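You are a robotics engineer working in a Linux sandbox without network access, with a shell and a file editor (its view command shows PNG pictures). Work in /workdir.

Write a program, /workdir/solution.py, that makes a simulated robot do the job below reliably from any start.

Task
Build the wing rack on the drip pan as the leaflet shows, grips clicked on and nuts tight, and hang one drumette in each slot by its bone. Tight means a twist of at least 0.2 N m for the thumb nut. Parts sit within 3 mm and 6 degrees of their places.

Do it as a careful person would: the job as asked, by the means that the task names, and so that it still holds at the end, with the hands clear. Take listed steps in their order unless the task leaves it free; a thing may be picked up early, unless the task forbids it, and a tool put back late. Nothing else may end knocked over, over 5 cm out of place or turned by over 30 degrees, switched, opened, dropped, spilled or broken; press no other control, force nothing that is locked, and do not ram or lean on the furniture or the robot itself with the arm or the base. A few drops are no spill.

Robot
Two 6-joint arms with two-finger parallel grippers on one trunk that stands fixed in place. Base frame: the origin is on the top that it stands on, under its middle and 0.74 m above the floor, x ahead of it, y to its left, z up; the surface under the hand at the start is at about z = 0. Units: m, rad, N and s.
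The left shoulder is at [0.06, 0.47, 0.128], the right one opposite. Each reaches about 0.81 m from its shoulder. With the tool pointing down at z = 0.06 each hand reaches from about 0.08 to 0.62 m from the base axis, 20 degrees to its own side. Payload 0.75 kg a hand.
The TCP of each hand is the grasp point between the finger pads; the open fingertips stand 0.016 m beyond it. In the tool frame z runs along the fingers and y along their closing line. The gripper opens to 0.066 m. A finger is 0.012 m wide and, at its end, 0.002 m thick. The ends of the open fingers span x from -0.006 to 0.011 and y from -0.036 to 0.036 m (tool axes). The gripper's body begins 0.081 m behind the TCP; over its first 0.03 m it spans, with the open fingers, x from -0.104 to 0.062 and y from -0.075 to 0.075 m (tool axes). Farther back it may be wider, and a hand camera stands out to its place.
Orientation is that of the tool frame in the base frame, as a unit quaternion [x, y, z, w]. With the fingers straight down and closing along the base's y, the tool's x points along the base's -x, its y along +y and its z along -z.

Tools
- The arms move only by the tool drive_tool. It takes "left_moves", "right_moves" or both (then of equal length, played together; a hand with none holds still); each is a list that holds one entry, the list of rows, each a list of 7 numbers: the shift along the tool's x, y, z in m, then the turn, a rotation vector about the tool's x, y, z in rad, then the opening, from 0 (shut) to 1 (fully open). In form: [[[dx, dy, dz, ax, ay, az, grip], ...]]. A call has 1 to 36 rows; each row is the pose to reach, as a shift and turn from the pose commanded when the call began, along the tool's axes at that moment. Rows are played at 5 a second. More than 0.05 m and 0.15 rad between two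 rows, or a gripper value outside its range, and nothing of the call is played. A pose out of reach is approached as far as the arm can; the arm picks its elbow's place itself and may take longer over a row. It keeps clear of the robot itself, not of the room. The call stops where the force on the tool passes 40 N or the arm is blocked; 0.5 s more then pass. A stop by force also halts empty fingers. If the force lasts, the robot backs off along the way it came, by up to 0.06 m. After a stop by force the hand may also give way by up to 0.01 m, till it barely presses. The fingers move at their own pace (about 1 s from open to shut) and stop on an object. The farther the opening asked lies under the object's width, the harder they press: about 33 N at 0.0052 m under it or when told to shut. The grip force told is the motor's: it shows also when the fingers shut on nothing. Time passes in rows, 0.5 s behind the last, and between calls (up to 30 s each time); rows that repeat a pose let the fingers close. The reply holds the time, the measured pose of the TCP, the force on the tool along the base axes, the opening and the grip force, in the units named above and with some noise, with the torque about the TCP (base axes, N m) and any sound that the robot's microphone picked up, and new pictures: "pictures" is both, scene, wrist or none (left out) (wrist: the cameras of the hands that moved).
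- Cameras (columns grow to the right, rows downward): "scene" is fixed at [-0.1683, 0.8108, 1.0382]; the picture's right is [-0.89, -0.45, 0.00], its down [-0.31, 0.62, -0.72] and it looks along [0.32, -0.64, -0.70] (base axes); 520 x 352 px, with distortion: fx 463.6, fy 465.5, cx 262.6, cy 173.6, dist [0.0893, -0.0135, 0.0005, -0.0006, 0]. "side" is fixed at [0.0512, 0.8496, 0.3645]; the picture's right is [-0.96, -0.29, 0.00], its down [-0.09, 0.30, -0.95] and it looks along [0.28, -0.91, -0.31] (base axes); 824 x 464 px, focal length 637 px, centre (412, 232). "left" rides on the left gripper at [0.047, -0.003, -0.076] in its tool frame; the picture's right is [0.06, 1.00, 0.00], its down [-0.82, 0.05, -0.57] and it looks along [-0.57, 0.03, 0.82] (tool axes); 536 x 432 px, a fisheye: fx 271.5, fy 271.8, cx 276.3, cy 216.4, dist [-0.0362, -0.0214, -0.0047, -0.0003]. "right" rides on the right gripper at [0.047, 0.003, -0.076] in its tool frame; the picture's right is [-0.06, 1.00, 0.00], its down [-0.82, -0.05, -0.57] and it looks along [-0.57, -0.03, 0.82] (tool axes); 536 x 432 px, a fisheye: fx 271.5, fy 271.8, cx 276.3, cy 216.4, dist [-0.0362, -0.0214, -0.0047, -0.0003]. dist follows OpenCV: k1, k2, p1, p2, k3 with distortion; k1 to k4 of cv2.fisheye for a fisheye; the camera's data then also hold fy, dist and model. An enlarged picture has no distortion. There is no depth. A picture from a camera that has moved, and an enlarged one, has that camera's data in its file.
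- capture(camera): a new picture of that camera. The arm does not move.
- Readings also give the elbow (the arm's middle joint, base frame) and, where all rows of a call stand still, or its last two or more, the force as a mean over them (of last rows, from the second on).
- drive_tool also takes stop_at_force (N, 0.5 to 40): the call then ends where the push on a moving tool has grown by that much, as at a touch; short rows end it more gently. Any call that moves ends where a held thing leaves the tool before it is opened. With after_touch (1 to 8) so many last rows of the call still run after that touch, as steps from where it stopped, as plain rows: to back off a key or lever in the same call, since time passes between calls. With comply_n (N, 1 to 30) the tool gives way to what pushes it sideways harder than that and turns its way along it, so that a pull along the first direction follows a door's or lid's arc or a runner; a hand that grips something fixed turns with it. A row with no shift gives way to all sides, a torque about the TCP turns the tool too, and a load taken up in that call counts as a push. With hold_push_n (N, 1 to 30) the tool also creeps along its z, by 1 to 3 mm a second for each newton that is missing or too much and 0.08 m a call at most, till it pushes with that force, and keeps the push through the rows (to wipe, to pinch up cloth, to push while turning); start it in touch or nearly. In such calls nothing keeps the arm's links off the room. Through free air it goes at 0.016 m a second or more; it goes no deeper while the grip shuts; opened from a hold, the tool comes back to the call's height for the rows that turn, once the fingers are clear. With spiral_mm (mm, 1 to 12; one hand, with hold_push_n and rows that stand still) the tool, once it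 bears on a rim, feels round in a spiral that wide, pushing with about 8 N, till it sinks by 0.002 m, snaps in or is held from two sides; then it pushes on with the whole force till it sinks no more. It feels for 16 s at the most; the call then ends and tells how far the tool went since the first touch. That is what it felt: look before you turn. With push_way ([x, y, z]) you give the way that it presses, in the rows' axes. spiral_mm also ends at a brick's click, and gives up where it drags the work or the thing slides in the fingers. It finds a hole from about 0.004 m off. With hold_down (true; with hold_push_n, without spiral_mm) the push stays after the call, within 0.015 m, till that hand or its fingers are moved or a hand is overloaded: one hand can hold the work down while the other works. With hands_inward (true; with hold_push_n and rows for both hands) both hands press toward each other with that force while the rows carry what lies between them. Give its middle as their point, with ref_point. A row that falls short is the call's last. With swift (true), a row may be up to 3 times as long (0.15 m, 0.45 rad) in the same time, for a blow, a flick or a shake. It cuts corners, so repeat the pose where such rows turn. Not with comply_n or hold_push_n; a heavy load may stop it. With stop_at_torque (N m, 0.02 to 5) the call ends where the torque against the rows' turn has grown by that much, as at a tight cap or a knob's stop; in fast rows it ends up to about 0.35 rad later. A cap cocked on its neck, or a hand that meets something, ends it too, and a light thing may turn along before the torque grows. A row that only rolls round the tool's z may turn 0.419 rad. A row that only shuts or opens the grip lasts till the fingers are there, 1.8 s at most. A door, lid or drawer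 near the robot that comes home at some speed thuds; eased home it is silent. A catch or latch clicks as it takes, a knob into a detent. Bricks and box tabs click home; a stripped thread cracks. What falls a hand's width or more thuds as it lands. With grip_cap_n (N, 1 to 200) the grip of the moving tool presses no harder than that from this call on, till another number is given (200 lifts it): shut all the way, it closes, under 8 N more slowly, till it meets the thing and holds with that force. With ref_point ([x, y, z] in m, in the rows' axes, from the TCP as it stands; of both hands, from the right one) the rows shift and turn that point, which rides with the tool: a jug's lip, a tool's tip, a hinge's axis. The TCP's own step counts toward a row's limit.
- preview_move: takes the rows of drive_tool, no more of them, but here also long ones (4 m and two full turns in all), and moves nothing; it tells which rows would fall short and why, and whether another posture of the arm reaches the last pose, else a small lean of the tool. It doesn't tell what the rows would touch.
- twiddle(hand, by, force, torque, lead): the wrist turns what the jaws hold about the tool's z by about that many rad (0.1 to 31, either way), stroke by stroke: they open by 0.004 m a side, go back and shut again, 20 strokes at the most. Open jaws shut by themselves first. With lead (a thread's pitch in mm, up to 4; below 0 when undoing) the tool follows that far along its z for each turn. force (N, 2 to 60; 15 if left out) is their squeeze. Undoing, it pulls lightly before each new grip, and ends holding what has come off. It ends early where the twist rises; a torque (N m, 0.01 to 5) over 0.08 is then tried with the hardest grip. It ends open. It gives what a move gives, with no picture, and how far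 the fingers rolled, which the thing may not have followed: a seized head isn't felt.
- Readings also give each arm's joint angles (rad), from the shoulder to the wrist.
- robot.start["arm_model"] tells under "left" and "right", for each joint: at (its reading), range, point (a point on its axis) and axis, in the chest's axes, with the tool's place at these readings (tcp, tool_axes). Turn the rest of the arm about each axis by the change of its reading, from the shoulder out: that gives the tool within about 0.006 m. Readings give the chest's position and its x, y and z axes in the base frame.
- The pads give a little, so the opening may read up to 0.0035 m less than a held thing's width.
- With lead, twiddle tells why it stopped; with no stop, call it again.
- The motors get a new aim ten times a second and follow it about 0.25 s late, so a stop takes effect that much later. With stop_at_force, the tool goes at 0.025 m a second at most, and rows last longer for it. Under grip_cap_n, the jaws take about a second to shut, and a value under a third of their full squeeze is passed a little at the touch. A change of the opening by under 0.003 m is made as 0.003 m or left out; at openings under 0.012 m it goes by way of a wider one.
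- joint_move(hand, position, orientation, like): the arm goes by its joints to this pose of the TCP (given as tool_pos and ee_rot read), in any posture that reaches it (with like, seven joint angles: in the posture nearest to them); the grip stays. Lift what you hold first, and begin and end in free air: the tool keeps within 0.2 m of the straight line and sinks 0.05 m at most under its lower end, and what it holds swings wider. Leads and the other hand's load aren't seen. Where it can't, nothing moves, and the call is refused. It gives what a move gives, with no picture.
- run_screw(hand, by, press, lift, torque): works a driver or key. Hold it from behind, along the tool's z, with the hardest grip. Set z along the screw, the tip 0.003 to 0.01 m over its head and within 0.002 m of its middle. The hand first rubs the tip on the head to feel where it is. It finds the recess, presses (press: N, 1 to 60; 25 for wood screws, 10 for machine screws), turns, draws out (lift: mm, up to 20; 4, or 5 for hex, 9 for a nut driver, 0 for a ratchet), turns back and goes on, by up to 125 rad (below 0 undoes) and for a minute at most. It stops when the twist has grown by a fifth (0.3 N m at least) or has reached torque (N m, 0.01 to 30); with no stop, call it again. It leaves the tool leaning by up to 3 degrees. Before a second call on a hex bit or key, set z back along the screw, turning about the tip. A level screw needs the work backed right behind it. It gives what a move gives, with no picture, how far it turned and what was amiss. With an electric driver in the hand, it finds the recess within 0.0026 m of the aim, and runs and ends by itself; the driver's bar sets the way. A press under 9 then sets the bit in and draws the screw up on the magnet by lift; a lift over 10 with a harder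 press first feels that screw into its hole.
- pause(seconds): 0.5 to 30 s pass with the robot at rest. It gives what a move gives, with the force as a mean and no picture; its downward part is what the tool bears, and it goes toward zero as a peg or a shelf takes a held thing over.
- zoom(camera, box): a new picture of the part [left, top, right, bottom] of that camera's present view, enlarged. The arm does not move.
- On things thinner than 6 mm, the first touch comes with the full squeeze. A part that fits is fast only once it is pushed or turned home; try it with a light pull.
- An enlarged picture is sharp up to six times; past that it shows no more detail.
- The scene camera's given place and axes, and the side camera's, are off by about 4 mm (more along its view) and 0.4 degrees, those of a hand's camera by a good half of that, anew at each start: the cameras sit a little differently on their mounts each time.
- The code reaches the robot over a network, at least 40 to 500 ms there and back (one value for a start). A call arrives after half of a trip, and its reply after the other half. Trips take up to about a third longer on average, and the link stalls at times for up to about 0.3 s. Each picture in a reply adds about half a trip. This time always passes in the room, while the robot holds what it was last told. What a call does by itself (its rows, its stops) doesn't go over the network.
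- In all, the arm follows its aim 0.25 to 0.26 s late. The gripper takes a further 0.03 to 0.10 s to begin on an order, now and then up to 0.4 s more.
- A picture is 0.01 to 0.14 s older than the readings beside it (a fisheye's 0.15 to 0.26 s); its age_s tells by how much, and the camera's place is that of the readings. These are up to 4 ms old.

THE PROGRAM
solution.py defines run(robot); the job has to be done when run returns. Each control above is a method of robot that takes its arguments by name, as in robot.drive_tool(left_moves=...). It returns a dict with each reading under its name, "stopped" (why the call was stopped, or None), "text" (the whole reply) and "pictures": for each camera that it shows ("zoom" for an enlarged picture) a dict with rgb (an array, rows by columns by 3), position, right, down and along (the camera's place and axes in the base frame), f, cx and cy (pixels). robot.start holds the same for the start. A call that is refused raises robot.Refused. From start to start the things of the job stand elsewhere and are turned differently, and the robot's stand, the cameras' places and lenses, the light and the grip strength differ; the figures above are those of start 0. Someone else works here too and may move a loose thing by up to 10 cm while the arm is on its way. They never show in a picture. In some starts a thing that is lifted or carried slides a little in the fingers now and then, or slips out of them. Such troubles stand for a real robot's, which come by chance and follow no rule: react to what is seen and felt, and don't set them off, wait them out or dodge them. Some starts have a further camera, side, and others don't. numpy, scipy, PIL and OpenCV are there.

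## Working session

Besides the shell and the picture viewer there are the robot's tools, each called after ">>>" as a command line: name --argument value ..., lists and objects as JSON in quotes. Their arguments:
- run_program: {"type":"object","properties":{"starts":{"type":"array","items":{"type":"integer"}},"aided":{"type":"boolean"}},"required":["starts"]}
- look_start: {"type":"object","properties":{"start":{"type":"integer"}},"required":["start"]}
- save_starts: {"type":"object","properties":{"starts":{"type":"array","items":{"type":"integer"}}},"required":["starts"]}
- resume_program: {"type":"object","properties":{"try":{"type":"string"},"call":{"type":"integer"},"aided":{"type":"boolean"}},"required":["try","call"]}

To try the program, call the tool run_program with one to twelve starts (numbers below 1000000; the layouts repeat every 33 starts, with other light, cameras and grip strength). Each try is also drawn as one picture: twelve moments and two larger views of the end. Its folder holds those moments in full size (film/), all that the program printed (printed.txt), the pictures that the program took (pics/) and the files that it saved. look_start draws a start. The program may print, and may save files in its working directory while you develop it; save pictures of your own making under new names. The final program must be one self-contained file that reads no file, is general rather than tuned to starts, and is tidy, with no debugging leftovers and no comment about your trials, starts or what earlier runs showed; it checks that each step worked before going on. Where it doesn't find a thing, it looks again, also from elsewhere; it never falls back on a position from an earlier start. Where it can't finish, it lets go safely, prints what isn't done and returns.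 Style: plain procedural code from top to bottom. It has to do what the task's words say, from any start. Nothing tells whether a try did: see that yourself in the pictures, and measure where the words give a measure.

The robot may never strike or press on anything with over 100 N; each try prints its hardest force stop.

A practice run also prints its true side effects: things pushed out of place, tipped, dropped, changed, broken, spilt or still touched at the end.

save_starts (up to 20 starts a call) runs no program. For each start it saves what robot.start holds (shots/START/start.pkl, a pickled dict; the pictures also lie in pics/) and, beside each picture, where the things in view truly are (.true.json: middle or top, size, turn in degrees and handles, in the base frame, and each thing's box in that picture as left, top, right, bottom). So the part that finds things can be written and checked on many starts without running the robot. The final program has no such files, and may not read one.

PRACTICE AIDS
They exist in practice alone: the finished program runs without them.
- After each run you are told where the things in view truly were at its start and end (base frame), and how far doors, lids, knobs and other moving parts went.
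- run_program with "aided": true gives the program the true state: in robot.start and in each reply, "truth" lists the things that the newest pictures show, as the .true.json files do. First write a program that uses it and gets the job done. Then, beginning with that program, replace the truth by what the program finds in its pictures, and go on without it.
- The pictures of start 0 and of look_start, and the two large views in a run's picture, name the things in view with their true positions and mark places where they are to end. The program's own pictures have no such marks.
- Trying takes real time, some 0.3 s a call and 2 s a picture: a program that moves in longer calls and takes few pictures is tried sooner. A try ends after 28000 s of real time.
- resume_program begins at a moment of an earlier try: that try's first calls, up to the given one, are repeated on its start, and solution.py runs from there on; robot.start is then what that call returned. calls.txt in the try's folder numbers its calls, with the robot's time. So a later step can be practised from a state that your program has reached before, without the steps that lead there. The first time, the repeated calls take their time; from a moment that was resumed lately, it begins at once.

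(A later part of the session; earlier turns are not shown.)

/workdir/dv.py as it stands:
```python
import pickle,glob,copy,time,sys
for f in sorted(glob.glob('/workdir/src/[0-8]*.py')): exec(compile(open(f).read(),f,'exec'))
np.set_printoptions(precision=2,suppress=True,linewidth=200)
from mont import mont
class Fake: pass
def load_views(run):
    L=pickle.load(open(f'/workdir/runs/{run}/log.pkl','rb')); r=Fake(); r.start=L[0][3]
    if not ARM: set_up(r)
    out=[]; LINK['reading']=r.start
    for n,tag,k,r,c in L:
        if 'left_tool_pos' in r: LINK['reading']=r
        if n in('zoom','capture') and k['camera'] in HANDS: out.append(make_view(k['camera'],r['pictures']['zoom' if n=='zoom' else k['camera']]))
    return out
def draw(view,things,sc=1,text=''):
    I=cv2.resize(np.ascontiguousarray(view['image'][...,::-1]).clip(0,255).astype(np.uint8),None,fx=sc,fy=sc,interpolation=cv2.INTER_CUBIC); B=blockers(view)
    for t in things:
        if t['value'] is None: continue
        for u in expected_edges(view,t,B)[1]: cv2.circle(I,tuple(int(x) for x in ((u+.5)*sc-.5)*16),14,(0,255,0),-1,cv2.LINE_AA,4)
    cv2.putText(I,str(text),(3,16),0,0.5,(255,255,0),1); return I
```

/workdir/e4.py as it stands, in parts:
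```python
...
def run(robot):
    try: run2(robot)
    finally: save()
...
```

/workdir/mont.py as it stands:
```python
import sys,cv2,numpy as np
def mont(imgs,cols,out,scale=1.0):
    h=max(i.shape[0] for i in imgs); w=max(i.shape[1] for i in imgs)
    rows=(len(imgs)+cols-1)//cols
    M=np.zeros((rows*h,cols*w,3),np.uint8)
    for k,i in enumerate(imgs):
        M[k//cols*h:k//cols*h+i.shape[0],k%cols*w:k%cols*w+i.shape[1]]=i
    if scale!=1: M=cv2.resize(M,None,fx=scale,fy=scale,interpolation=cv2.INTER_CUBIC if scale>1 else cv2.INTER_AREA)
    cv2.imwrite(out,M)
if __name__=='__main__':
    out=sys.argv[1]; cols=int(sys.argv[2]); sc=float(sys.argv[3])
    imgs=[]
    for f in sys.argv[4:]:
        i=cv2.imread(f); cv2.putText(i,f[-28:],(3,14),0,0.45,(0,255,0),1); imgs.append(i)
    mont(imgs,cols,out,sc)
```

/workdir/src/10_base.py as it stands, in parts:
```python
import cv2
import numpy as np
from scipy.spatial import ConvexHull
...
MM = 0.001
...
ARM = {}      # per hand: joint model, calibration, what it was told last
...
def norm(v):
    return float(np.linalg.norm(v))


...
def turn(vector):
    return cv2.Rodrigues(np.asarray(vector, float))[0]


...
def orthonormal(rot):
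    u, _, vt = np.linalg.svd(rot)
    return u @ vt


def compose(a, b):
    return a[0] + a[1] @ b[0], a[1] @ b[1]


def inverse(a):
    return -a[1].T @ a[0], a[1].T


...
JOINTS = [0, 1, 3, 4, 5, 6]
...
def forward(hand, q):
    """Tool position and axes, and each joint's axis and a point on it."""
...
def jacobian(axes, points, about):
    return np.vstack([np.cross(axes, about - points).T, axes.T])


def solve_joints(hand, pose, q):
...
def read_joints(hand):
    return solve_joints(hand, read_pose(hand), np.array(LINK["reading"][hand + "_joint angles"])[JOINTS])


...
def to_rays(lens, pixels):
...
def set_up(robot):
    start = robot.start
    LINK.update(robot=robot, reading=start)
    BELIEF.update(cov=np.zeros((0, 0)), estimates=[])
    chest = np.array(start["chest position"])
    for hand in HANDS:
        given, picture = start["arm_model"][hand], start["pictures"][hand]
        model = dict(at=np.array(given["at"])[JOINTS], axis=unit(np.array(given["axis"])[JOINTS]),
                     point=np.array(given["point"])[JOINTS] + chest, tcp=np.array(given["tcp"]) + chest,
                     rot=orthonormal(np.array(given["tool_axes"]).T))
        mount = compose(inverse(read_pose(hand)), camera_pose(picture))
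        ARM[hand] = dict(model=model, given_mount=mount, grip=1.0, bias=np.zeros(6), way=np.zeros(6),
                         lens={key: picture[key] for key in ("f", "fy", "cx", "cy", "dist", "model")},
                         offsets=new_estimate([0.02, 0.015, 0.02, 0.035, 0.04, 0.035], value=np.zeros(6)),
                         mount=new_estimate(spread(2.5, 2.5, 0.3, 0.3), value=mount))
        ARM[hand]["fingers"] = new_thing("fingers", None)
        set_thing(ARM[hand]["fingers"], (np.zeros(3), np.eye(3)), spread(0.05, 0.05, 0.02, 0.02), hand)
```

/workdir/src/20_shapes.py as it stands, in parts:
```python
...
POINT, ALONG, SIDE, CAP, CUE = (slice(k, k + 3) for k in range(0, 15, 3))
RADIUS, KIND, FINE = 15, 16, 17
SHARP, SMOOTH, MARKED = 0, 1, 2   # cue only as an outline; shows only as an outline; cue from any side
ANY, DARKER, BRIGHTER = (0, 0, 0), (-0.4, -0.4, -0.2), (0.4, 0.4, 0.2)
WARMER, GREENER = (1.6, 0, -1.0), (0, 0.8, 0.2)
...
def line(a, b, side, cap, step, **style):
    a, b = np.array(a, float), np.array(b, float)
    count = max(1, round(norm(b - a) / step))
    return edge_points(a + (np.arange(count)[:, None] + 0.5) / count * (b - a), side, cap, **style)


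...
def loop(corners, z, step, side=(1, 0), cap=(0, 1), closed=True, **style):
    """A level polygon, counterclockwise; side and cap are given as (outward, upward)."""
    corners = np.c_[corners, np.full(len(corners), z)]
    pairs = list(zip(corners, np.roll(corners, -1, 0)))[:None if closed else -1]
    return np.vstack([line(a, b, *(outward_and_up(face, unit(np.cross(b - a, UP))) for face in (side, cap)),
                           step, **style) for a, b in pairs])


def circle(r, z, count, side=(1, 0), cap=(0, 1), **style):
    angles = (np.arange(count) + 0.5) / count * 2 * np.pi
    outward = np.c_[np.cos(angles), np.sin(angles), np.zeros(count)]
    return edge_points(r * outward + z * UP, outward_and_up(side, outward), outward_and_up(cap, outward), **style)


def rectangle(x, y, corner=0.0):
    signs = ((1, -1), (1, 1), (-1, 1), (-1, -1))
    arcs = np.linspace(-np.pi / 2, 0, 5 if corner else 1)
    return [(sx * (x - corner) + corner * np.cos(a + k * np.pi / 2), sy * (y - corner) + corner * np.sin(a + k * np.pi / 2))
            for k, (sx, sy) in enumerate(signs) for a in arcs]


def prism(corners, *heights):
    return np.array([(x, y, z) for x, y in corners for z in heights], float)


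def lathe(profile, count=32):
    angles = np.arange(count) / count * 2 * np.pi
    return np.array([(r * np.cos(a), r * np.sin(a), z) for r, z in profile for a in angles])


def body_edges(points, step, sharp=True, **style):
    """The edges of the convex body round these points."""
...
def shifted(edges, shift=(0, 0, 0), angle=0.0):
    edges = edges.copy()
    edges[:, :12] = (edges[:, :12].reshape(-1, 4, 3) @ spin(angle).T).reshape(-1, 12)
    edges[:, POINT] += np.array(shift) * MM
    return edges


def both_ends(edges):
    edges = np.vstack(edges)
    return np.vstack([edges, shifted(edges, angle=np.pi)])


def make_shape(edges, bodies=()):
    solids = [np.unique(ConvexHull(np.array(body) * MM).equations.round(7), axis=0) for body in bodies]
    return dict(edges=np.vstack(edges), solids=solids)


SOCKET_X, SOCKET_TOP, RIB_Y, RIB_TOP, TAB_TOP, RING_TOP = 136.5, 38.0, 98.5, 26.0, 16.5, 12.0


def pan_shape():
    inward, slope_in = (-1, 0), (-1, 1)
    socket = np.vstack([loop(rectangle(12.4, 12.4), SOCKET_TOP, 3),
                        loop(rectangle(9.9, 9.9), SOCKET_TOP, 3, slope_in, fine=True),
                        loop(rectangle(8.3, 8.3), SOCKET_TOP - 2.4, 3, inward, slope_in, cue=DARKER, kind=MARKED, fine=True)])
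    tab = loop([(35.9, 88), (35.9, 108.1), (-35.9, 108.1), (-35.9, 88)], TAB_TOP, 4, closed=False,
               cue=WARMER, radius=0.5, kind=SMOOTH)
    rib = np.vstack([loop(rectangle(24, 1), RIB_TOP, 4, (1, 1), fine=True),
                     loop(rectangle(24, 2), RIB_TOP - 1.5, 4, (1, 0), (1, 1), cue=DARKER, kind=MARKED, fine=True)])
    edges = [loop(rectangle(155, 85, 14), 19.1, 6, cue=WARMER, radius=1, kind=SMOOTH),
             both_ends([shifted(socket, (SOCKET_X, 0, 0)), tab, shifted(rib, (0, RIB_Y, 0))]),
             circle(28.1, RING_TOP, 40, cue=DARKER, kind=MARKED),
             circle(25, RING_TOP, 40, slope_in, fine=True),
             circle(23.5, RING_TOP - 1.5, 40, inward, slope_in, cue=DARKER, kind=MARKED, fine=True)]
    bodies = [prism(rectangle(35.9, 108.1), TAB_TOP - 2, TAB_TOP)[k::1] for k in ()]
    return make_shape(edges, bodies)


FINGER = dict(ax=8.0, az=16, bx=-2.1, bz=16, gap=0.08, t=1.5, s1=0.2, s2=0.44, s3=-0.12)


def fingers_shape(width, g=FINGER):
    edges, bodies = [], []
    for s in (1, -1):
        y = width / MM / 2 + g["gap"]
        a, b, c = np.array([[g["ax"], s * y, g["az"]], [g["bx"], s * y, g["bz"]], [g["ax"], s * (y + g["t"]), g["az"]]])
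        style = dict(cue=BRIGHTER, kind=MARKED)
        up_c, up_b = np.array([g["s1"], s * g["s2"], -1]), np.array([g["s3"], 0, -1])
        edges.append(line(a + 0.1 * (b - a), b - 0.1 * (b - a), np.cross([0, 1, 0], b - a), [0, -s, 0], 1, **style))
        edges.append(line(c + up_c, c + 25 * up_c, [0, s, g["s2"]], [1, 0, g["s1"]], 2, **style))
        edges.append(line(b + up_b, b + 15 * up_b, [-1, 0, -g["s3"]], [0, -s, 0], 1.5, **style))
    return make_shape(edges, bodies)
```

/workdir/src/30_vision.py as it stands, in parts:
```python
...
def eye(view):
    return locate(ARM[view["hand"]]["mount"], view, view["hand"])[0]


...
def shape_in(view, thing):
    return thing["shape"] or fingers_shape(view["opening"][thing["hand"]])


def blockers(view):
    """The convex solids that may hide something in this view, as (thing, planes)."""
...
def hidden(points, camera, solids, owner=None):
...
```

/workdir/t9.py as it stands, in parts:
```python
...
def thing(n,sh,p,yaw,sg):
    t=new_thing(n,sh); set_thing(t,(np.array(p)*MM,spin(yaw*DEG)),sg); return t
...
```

View /workdir/v/a.png

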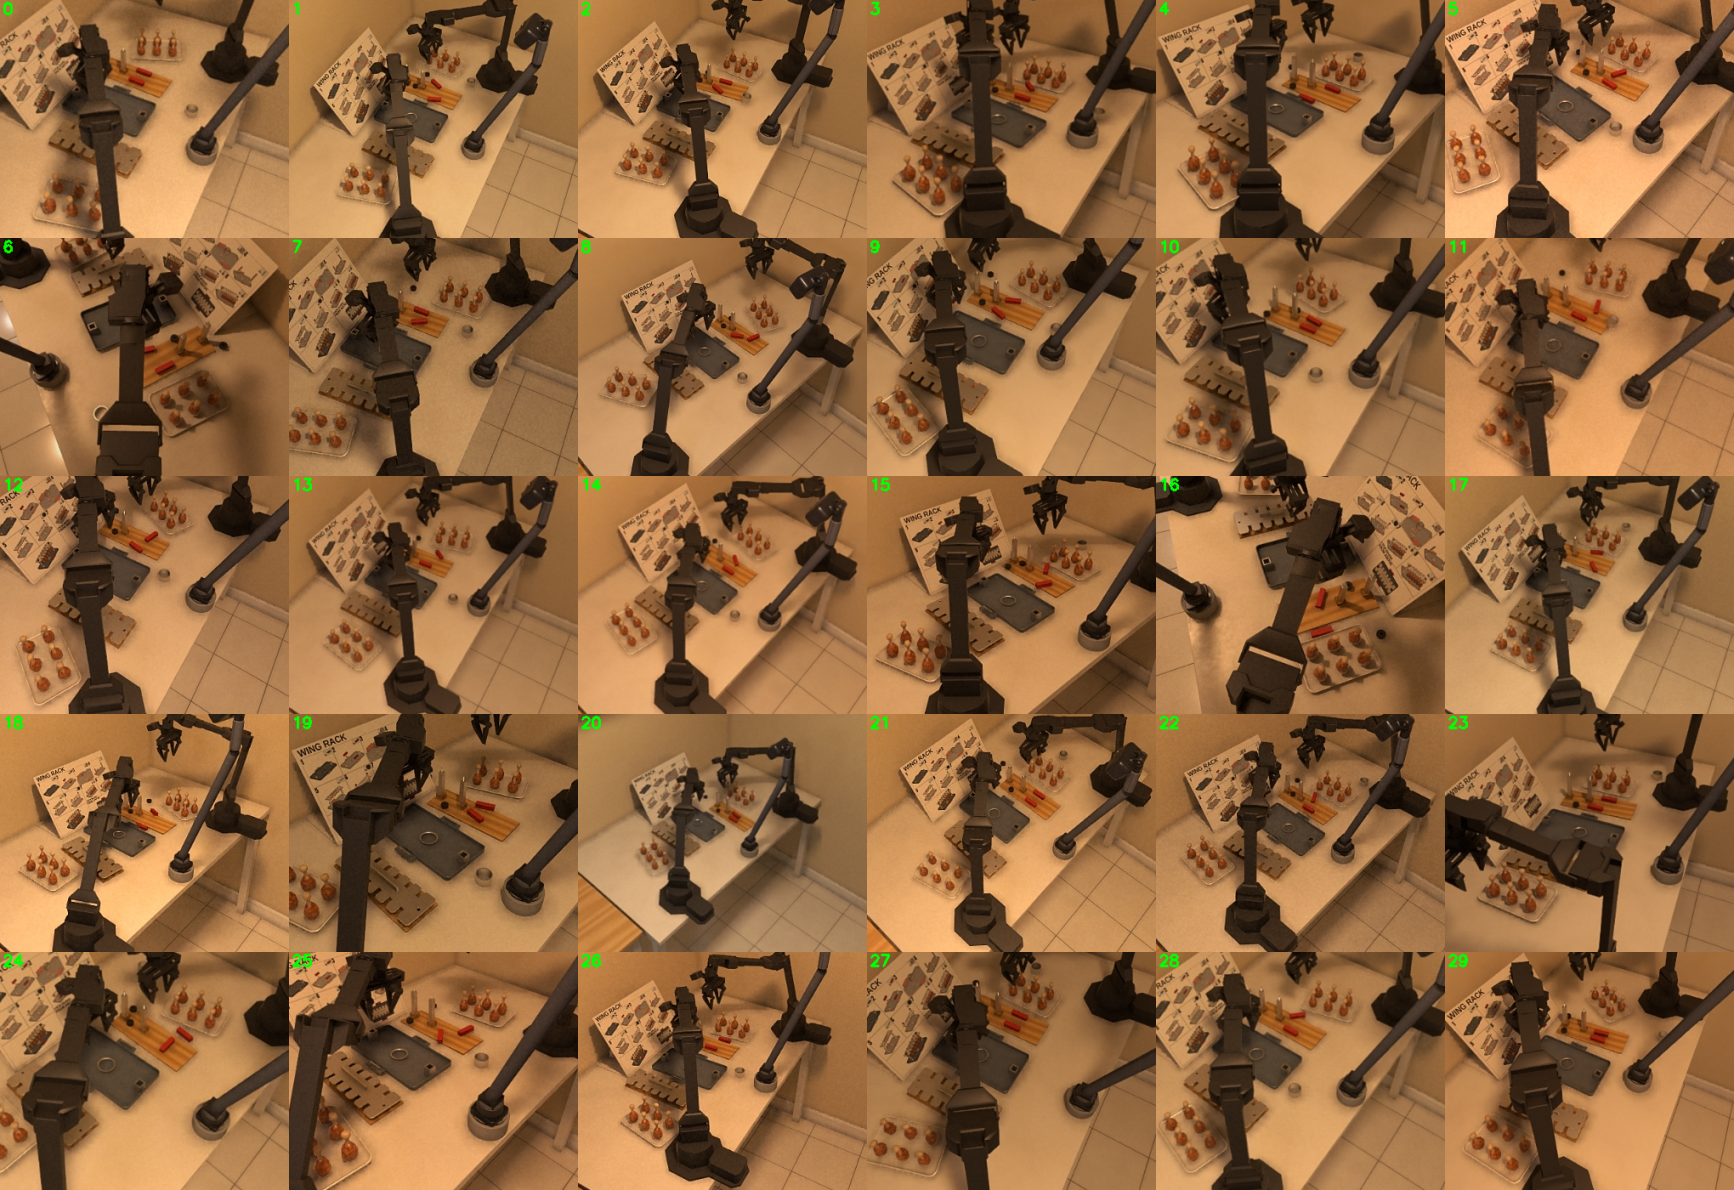

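```bash
cd /workdir && df -h . | tail -1 && cat > t17.py <<'E'
from dv import *
def weight(hand,q):
    pos,rot,axes,points=forward(hand,q)
    wrist=pos-0.2*rot[:,2]
    masses=[(1,7.8,0.3*points[1]+0.7*points[2]),(2,7.2,0.37*points[2]+0.63*wrist),(4,7.0,wrist+0.09*rot[:,2])]
    T=[sum(jacobian(axes,points,c)[2]*-m*(np.arange(6)<=k) for k,m,c in masses)]
    T.append(-jacobian(axes,points,pos-0.09*rot[:,2]+0.06*rot[:,0])[2])
    return np.array(T)
for run in('007_start0','007_start4'):
    L=pickle.load(open(f'runs/{run}/log.pkl','rb')); r=Fake(); r.start=L[0][3]; ARM.clear(); set_up(r)
    if run[-1]=='0': print(r.start['arm_model']['left']['range'],ARM['left']['model'])
    for h in HANDS:
        X=[];Y=[];W=[]; prev=None
        for n,tag,k,rep,c in L:
            if n=='drive_tool' and h+'_moves' in k and not rep['stopped']:
                LINK['reading']=rep; q=read_joints(h); qc=solve_joints(h,c[h],q); rows=np.array(k[h+'_moves'][0])
                u=np.unique(rows[:,:6],axis=0,return_index=True)[1]; u.sort()
                if len(u)<2: continue
                a,b=rows[u[-2]],rows[u[-1]]; p0=compose(c[h],inverse((b[:3],turn(b[3:6])))); qa=solve_joints(h,compose(p0,(a[:3],turn(a[3:6]))),qc)
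                X.append(weight(h,q)); Y.append(q-qc); W.append(np.tanh((qc-qa)/.01))
        X=np.array(X);Y=np.array(Y)*1000;W=np.array(W)
        print(run,h,len(X))
        for j in range(6):
            A=np.c_[X[:,0,j],X[:,1,j],-W[:,j]]; w=np.ones(len(A))
            for it in range(5):
                th=np.linalg.solve(A.T@(A*w[:,None])+np.diag([1e-4,.02,1e-4]),A.T@(w*Y[:,j])); res=Y[:,j]-A@th; w=1/(1+(res/3)**2)
            print('  j',j,th,'tau',X[:,0,j].mean().round(2),X[:,0,j].std().round(2),'res',np.median(np.abs(res)).round(2),res.std().round(2))
E
python t17.py
```

```text
/dev/vda        252G  1.9G   80G   3% /
[[-3.05433, 3.05433], [-1.81514, 1.22173], [0.0, 0.0], [0.03491, 3.10669], [-3.05433, 3.05433], [-1.8326, 2.19911], [-3.05433, 3.05433]] {'at': array([0.96, 0.54, 0.85, 0.  , 1.77, 0.95]), 'axis': array([[ 0.  ,  0.  , -1.  ],
       [ 0.82,  0.58,  0.  ],
       [ 0.82,  0.58,  0.  ],
       [-0.57,  0.8 , -0.17],
       [ 0.82,  0.58, -0.  ],
       [ 0.02, -0.02,  1.  ]]), 'point': array([[0.06, 0.47, 0.08],
       [0.06, 0.47, 0.13],
       [0.18, 0.3 , 0.35],
       [0.29, 0.14, 0.39],
       [0.35, 0.06, 0.41],
       [0.35, 0.06, 0.3 ]]), 'tcp': array([0.35, 0.06, 0.21]), 'rot': array([[-1.  ,  0.01, -0.01],
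       [ 0.01,  1.  ,  0.02],
       [ 0.01,  0.02, -1.  ]])}
007_start0 left 37
  j 0 [0.   0.   3.22] tau 0.0 0.0 res 1.75 2.53
  j 1 [ 2.92  1.14 12.31] tau 6.37 1.5 res 3.24 5.84
  j 2 [2.23 7.24 9.63] tau 3.44 0.09 res 5.7 8.08
  j 3 [15.34 -1.56  2.28] tau -0.02 0.1 res 1.21 2.18
  j 4 [27.65 -4.22  1.08] tau -0.0 0.08 res 2.8 5.58
  j 5 [0.   0.75 4.8 ] tau 0.0 0.0 res 2.44 3.31
007_start0 right 38
  j 0 [0.   0.   4.19] tau 0.0 0.0 res 1.96 3.4
  j 1 [ 3.07 -2.19 12.01] tau 5.92 1.62 res 2.88 4.94
  j 2 [ 3.5  -8.96  9.7 ] tau 3.43 0.08 res 3.56 5.95
  j 3 [19.53 -0.21  0.91] tau -0.01 0.14 res 1.61 2.2
  j 4 [0.86 8.51 0.27] tau 0.0 0.07 res 2.42 3.93
  j 5 [ 0.   -0.36  6.52] tau 0.0 0.0 res 2.83 4.14
007_start4 left 37
  j 0 [0.   0.   4.84] tau 0.0 0.0 res 2.47 3.12
  j 1 [ 2.98 -4.06 11.41] tau 6.47 1.13 res 3.39 5.48
  j 2 [ 2.85 -0.23  8.13] tau 3.42 0.07 res 4.23 5.73
  j 3 [ 12.54 -23.68   2.11] tau 0.0 0.11 res 0.99 1.79
  j 4 [3.75 5.8  2.26] tau -0.02 0.06 res 2.48 4.26
  j 5 [ 0.   -0.26  5.51] tau 0.0 0.0 res 2.2 3.06
007_start4 right 38
  j 0 [0.   0.   3.21] tau 0.0 0.0 res 1.58 3.46
  j 1 [ 3.11 -4.41 10.14] tau 6.01 1.45 res 2.72 5.24
  j 2 [ 0.99 24.15  5.67] tau 3.45 0.08 res 2.41 5.86
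  j 3 [ 5.96 -5.12  3.03] tau 0.0 0.14 res 1.36 2.54
  j 4 [ 8.43 -5.26  0.74] tau 0.02 0.08 res 2.95 4.11
  j 5 [ 0.   -0.06  4.72] tau 0.0 0.0 res 3.03 4.33
```

```bash
cd /workdir && python - <<'E'
s=open('src/20_shapes.py').read()
s=s[:s.index('def make_shape')]
s+='''def make_shape(edges, bodies=()):
    """bulk holds a few points all over the shape, for judging clearances."""
    edges = np.vstack(edges)
    solids = [np.unique(ConvexHull(np.array(body) * MM).equations.round(7), axis=0) for body in bodies]
    points = np.vstack([np.array(body) * MM for body in bodies] + [edges[:, POINT]])
    bulk = points[np.unique((points / (5 * MM)).round(), axis=0, return_index=True)[1]]
    return dict(edges=edges, solids=solids, bulk=bulk, size=np.linalg.norm(bulk, axis=1).max())


def square(half):
    return rectangle(half, half)


def box(x, y, z):
    return np.array([(a, b, c) for a in x for b in y for c in z], float)


SOCKET_X, SOCKET_TOP, RIB_Y, RIB_TOP, TAB_TOP, RING_TOP, PAN_FLOOR = 136.0, 38.0, 98.0, 26.5, 15.6, 12.3, 3.0
GRIP_HEIGHT, CUP_HEIGHT, SHOULDER, STUD_TOP, NUT_HEIGHT = 17.5, 28.0, 106.0, 124.0, 15.5
PLATE_TOP, HANDLE_TOP, SLOT_PITCH, SLOT_END, SLOT_SEAT, PLATE_EDGE = 3.0, 16.2, 42.0, 24.0, 29.7, 51.0
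KNOB_FOOT, KNOB_TOP = 67.5, 84.0
INWARD, SLOPE_IN, UNDERSIDE = (-1, 0), (-1, 1), (0, -1)


def pan_shape():
    hole = dict(cue=DARKER, kind=MARKED, fine=True)
    socket = np.vstack([loop(square(12.45), SOCKET_TOP, 3), loop(square(9.86), SOCKET_TOP, 3, SLOPE_IN, fine=True),
                        loop(square(8.3), SOCKET_TOP - 2.4, 3, INWARD, SLOPE_IN, **hole)])
    tab = loop([(36, 88), (36, 108), (-36, 108), (-36, 88)], TAB_TOP, 4, closed=False, cue=WARMER, radius=0.5, kind=SMOOTH)
    rib = np.vstack([loop(rectangle(24, 1), RIB_TOP, 4, (1, 1), fine=True),
                     loop(rectangle(24, 2), RIB_TOP - 1.5, 4, (1, 0), (1, 1), **hole)])
    edges = [loop(rectangle(154.6, 84.5, 14), 19.7, 6, cue=WARMER, radius=1, kind=SMOOTH),
             both_ends([shifted(socket, (SOCKET_X, 0, 0)), tab, shifted(rib, (0, RIB_Y, 0))]),
             circle(28.1, RING_TOP, 40, cue=DARKER, kind=MARKED), circle(25, RING_TOP, 40, SLOPE_IN, fine=True),
             circle(23.5, RING_TOP - 1.5, 40, INWARD, SLOPE_IN, **hole)]
    return make_shape(edges, [prism(square(12.45), 0, SOCKET_TOP - 3) + (x, 0, 0) for x in (SOCKET_X, -SOCKET_X)])


def grip_shape():
    body = prism(rectangle(30.9, 9.15), 0, 12.8)
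    return make_shape([loop(rectangle(32.9, 8.9, 3), GRIP_HEIGHT, 2, cue=GREENER, radius=2.4, kind=SMOOTH),
                       body_edges(body, 2, cue=GREENER)],
                      [prism(rectangle(32.4, 8.4), GRIP_HEIGHT - 5, GRIP_HEIGHT - 0.5), body])


def cup_shape():
    wall = lathe([(22.5, 0), (22.5, CUP_HEIGHT)], 48)
    sides = body_edges(wall, 3)
    return make_shape([circle(22.5, CUP_HEIGHT, 60), circle(19.55, CUP_HEIGHT, 60, INWARD),
                       circle(22.5, 0, 60, cap=UNDERSIDE), sides[sides[:, KIND] == SMOOTH]], [wall])


def post_shape():
    shaft, stud = prism(square(8), 0, SHOULDER), lathe([(3, SHOULDER + 1), (3, STUD_TOP - 1), (2.1, STUD_TOP)], 16)
    corner = line([8, 8, 2], [8, 8, SHOULDER - 2], [1, 0, 0], [0, 1, 0], 3, radius=0.3, kind=SMOOTH)
    return make_shape([loop(square(8), SHOULDER, 1.5), loop(square(8), 0, 1.5, cap=UNDERSIDE),
                       body_edges(stud, 1.5, sharp=False), circle(2.1, STUD_TOP, 16, (1, 1), fine=True)]
                      + [shifted(corner, angle=k * np.pi / 2) for k in range(4)], [shaft, stud])


def nut_shape():
    return make_shape([circle(13.1, NUT_HEIGHT, 48, cue=BRIGHTER), circle(13.1, 4, 48, cap=UNDERSIDE, cue=BRIGHTER),
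                       circle(3.1, NUT_HEIGHT, 20, INWARD, cue=DARKER, kind=MARKED, fine=True)],
                      [lathe([(10, 0), (13.1, 4), (13.1, NUT_HEIGHT)], 16)])


def plate_shape():
    end, edge, mouth = 149, PLATE_EDGE, PLATE_EDGE - 7
    corners, teeth = [(end, SLOT_END), (end, mouth), (end - 5, edge)], [end]
    for x in (2.5 - np.arange(6)) * SLOT_PITCH:
        corners += [(x + 10.9, edge), (x + 5.9, mouth), (x + 5.9, SLOT_END),
                    (x - 5.9, SLOT_END), (x - 5.9, mouth), (x - 10.9, edge)]
        teeth += [x + 5.9, x - 5.9]
    corners += [(5 - end, edge), (-end, mouth), (-end, -SLOT_END)]
    hole = shifted(circle(4, PLATE_TOP, 20, INWARD, cue=DARKER, kind=MARKED), (SOCKET_X, 0, 0))
    bodies = [prism(rectangle(59.3, 2.4), 0, HANDLE_TOP), prism(rectangle(end, SLOT_END), 0, PLATE_TOP - 1)]
    bodies += [box(pair, (2 - edge, edge - 2), (0, PLATE_TOP - 1)) for pair in np.reshape(teeth + [-end], (-1, 2))]
    return make_shape([both_ends([loop(corners, PLATE_TOP, 4, closed=False), hole]),
                       loop(rectangle(59.3, 2.4), HANDLE_TOP, 3.3)], bodies)


def drumette_shape():
    meat = lathe([(10, 0), (15, 5), (17.7, 12), (18, 22), (15.8, 32), (11, 41), (5, 48)], 20)
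    neck = lathe([(4.3, 48), (4.3, KNOB_FOOT)], 16)
    knob = lathe([(4.5, KNOB_FOOT), (7.6, 70.3), (9.2, 73.8), (9.2, 77.7), (7.6, 81.2), (4.5, KNOB_TOP)], 20)
    return make_shape([body_edges(meat, 5, sharp=False, cue=GREENER), body_edges(neck, 2.5, sharp=False),
                       body_edges(knob, 1.5, sharp=False)], [meat, neck, knob])


def plain_shape(*bodies):
    """Something that only stands in the way."""
    return make_shape([body_edges(body, 12) for body in bodies], bodies)


@lru_cache(maxsize=None)
def fingers_shape(width):
    """Both fingers in the tool frame, at an opening in whole mm."""
    sections = ((16, (-2.1, 8), 1.5), (-38, (-9, 19), 25), (-81, (-14, 30), 42))
    return plain_shape(*(np.vstack([box(xs, (side * width / 2, side * (width / 2 + thick)), [z]) for z, xs, thick in sections])
                         for side in (1, -1)))


HAND_BODY = plain_shape(box((-104, 62), (-75, 75), (-81, -200)), box((30, 76), (-26, 26), (-64, -120)))
SHAPES = dict(pan=pan_shape(), grip=grip_shape(), cup=cup_shape(), post=post_shape(), plate=plate_shape(),
              nut=nut_shape(), drumette=drumette_shape())
'''
open('src/20_shapes.py','w').write(s)
s=open('src/10_base.py').read()
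s=s.replace('import cv2\n','from functools import lru_cache\n\nimport cv2\n',1)
s=s.replace('''rot=orthonormal(np.array(given["tool_axes"]).T))''','''rot=orthonormal(np.array(given["tool_axes"]).T), range=np.array(given["range"])[JOINTS].T)''')
open('src/10_base.py','w').write(s)
s=open('src/30_vision.py').read()
s=s.replace('fingers_shape(view["opening"][thing["hand"]])','fingers_shape(round(view["opening"][thing["hand"]] / MM))')
open('src/30_vision.py','w').write(s)
E
cat > t18.py <<'E'
from dv import *
for k,s in SHAPES.items(): print(k,len(s['edges']),len(s['bulk']),[len(x) for x in s['solids']])
V=load_views('009_start0'); V=[v for v in V if v['lens'].get('model')=='fisheye']
ims=[]
for v in V:
    I=draw(v,[]); f=ARM[v['hand']]['fingers']
    u=np.mgrid[0:536:4,0:432:4].reshape(2,-1).T; cam=eye(v); P=cam[0]+.3*to_rays(v['lens'],u)@cam[1].T
    for x in u[hidden(P,cam[0],blockers(v))]: cv2.circle(I,tuple(map(int,x)),0,(0,255,0),-1)
    ims.append(I)
mont(ims,3,'v/a.png')
E
python t18.py
```

```text
pan 606 378 [6, 6]
grip 272 94 [6, 6]
cup 612 232 [50]
post 480 137 [6, 34]
plate 448 327 [6, 6, 6, 6, 6, 6, 6, 6, 6]
nut 116 69 [34]
drumette 1020 312 [122, 18, 102]
```

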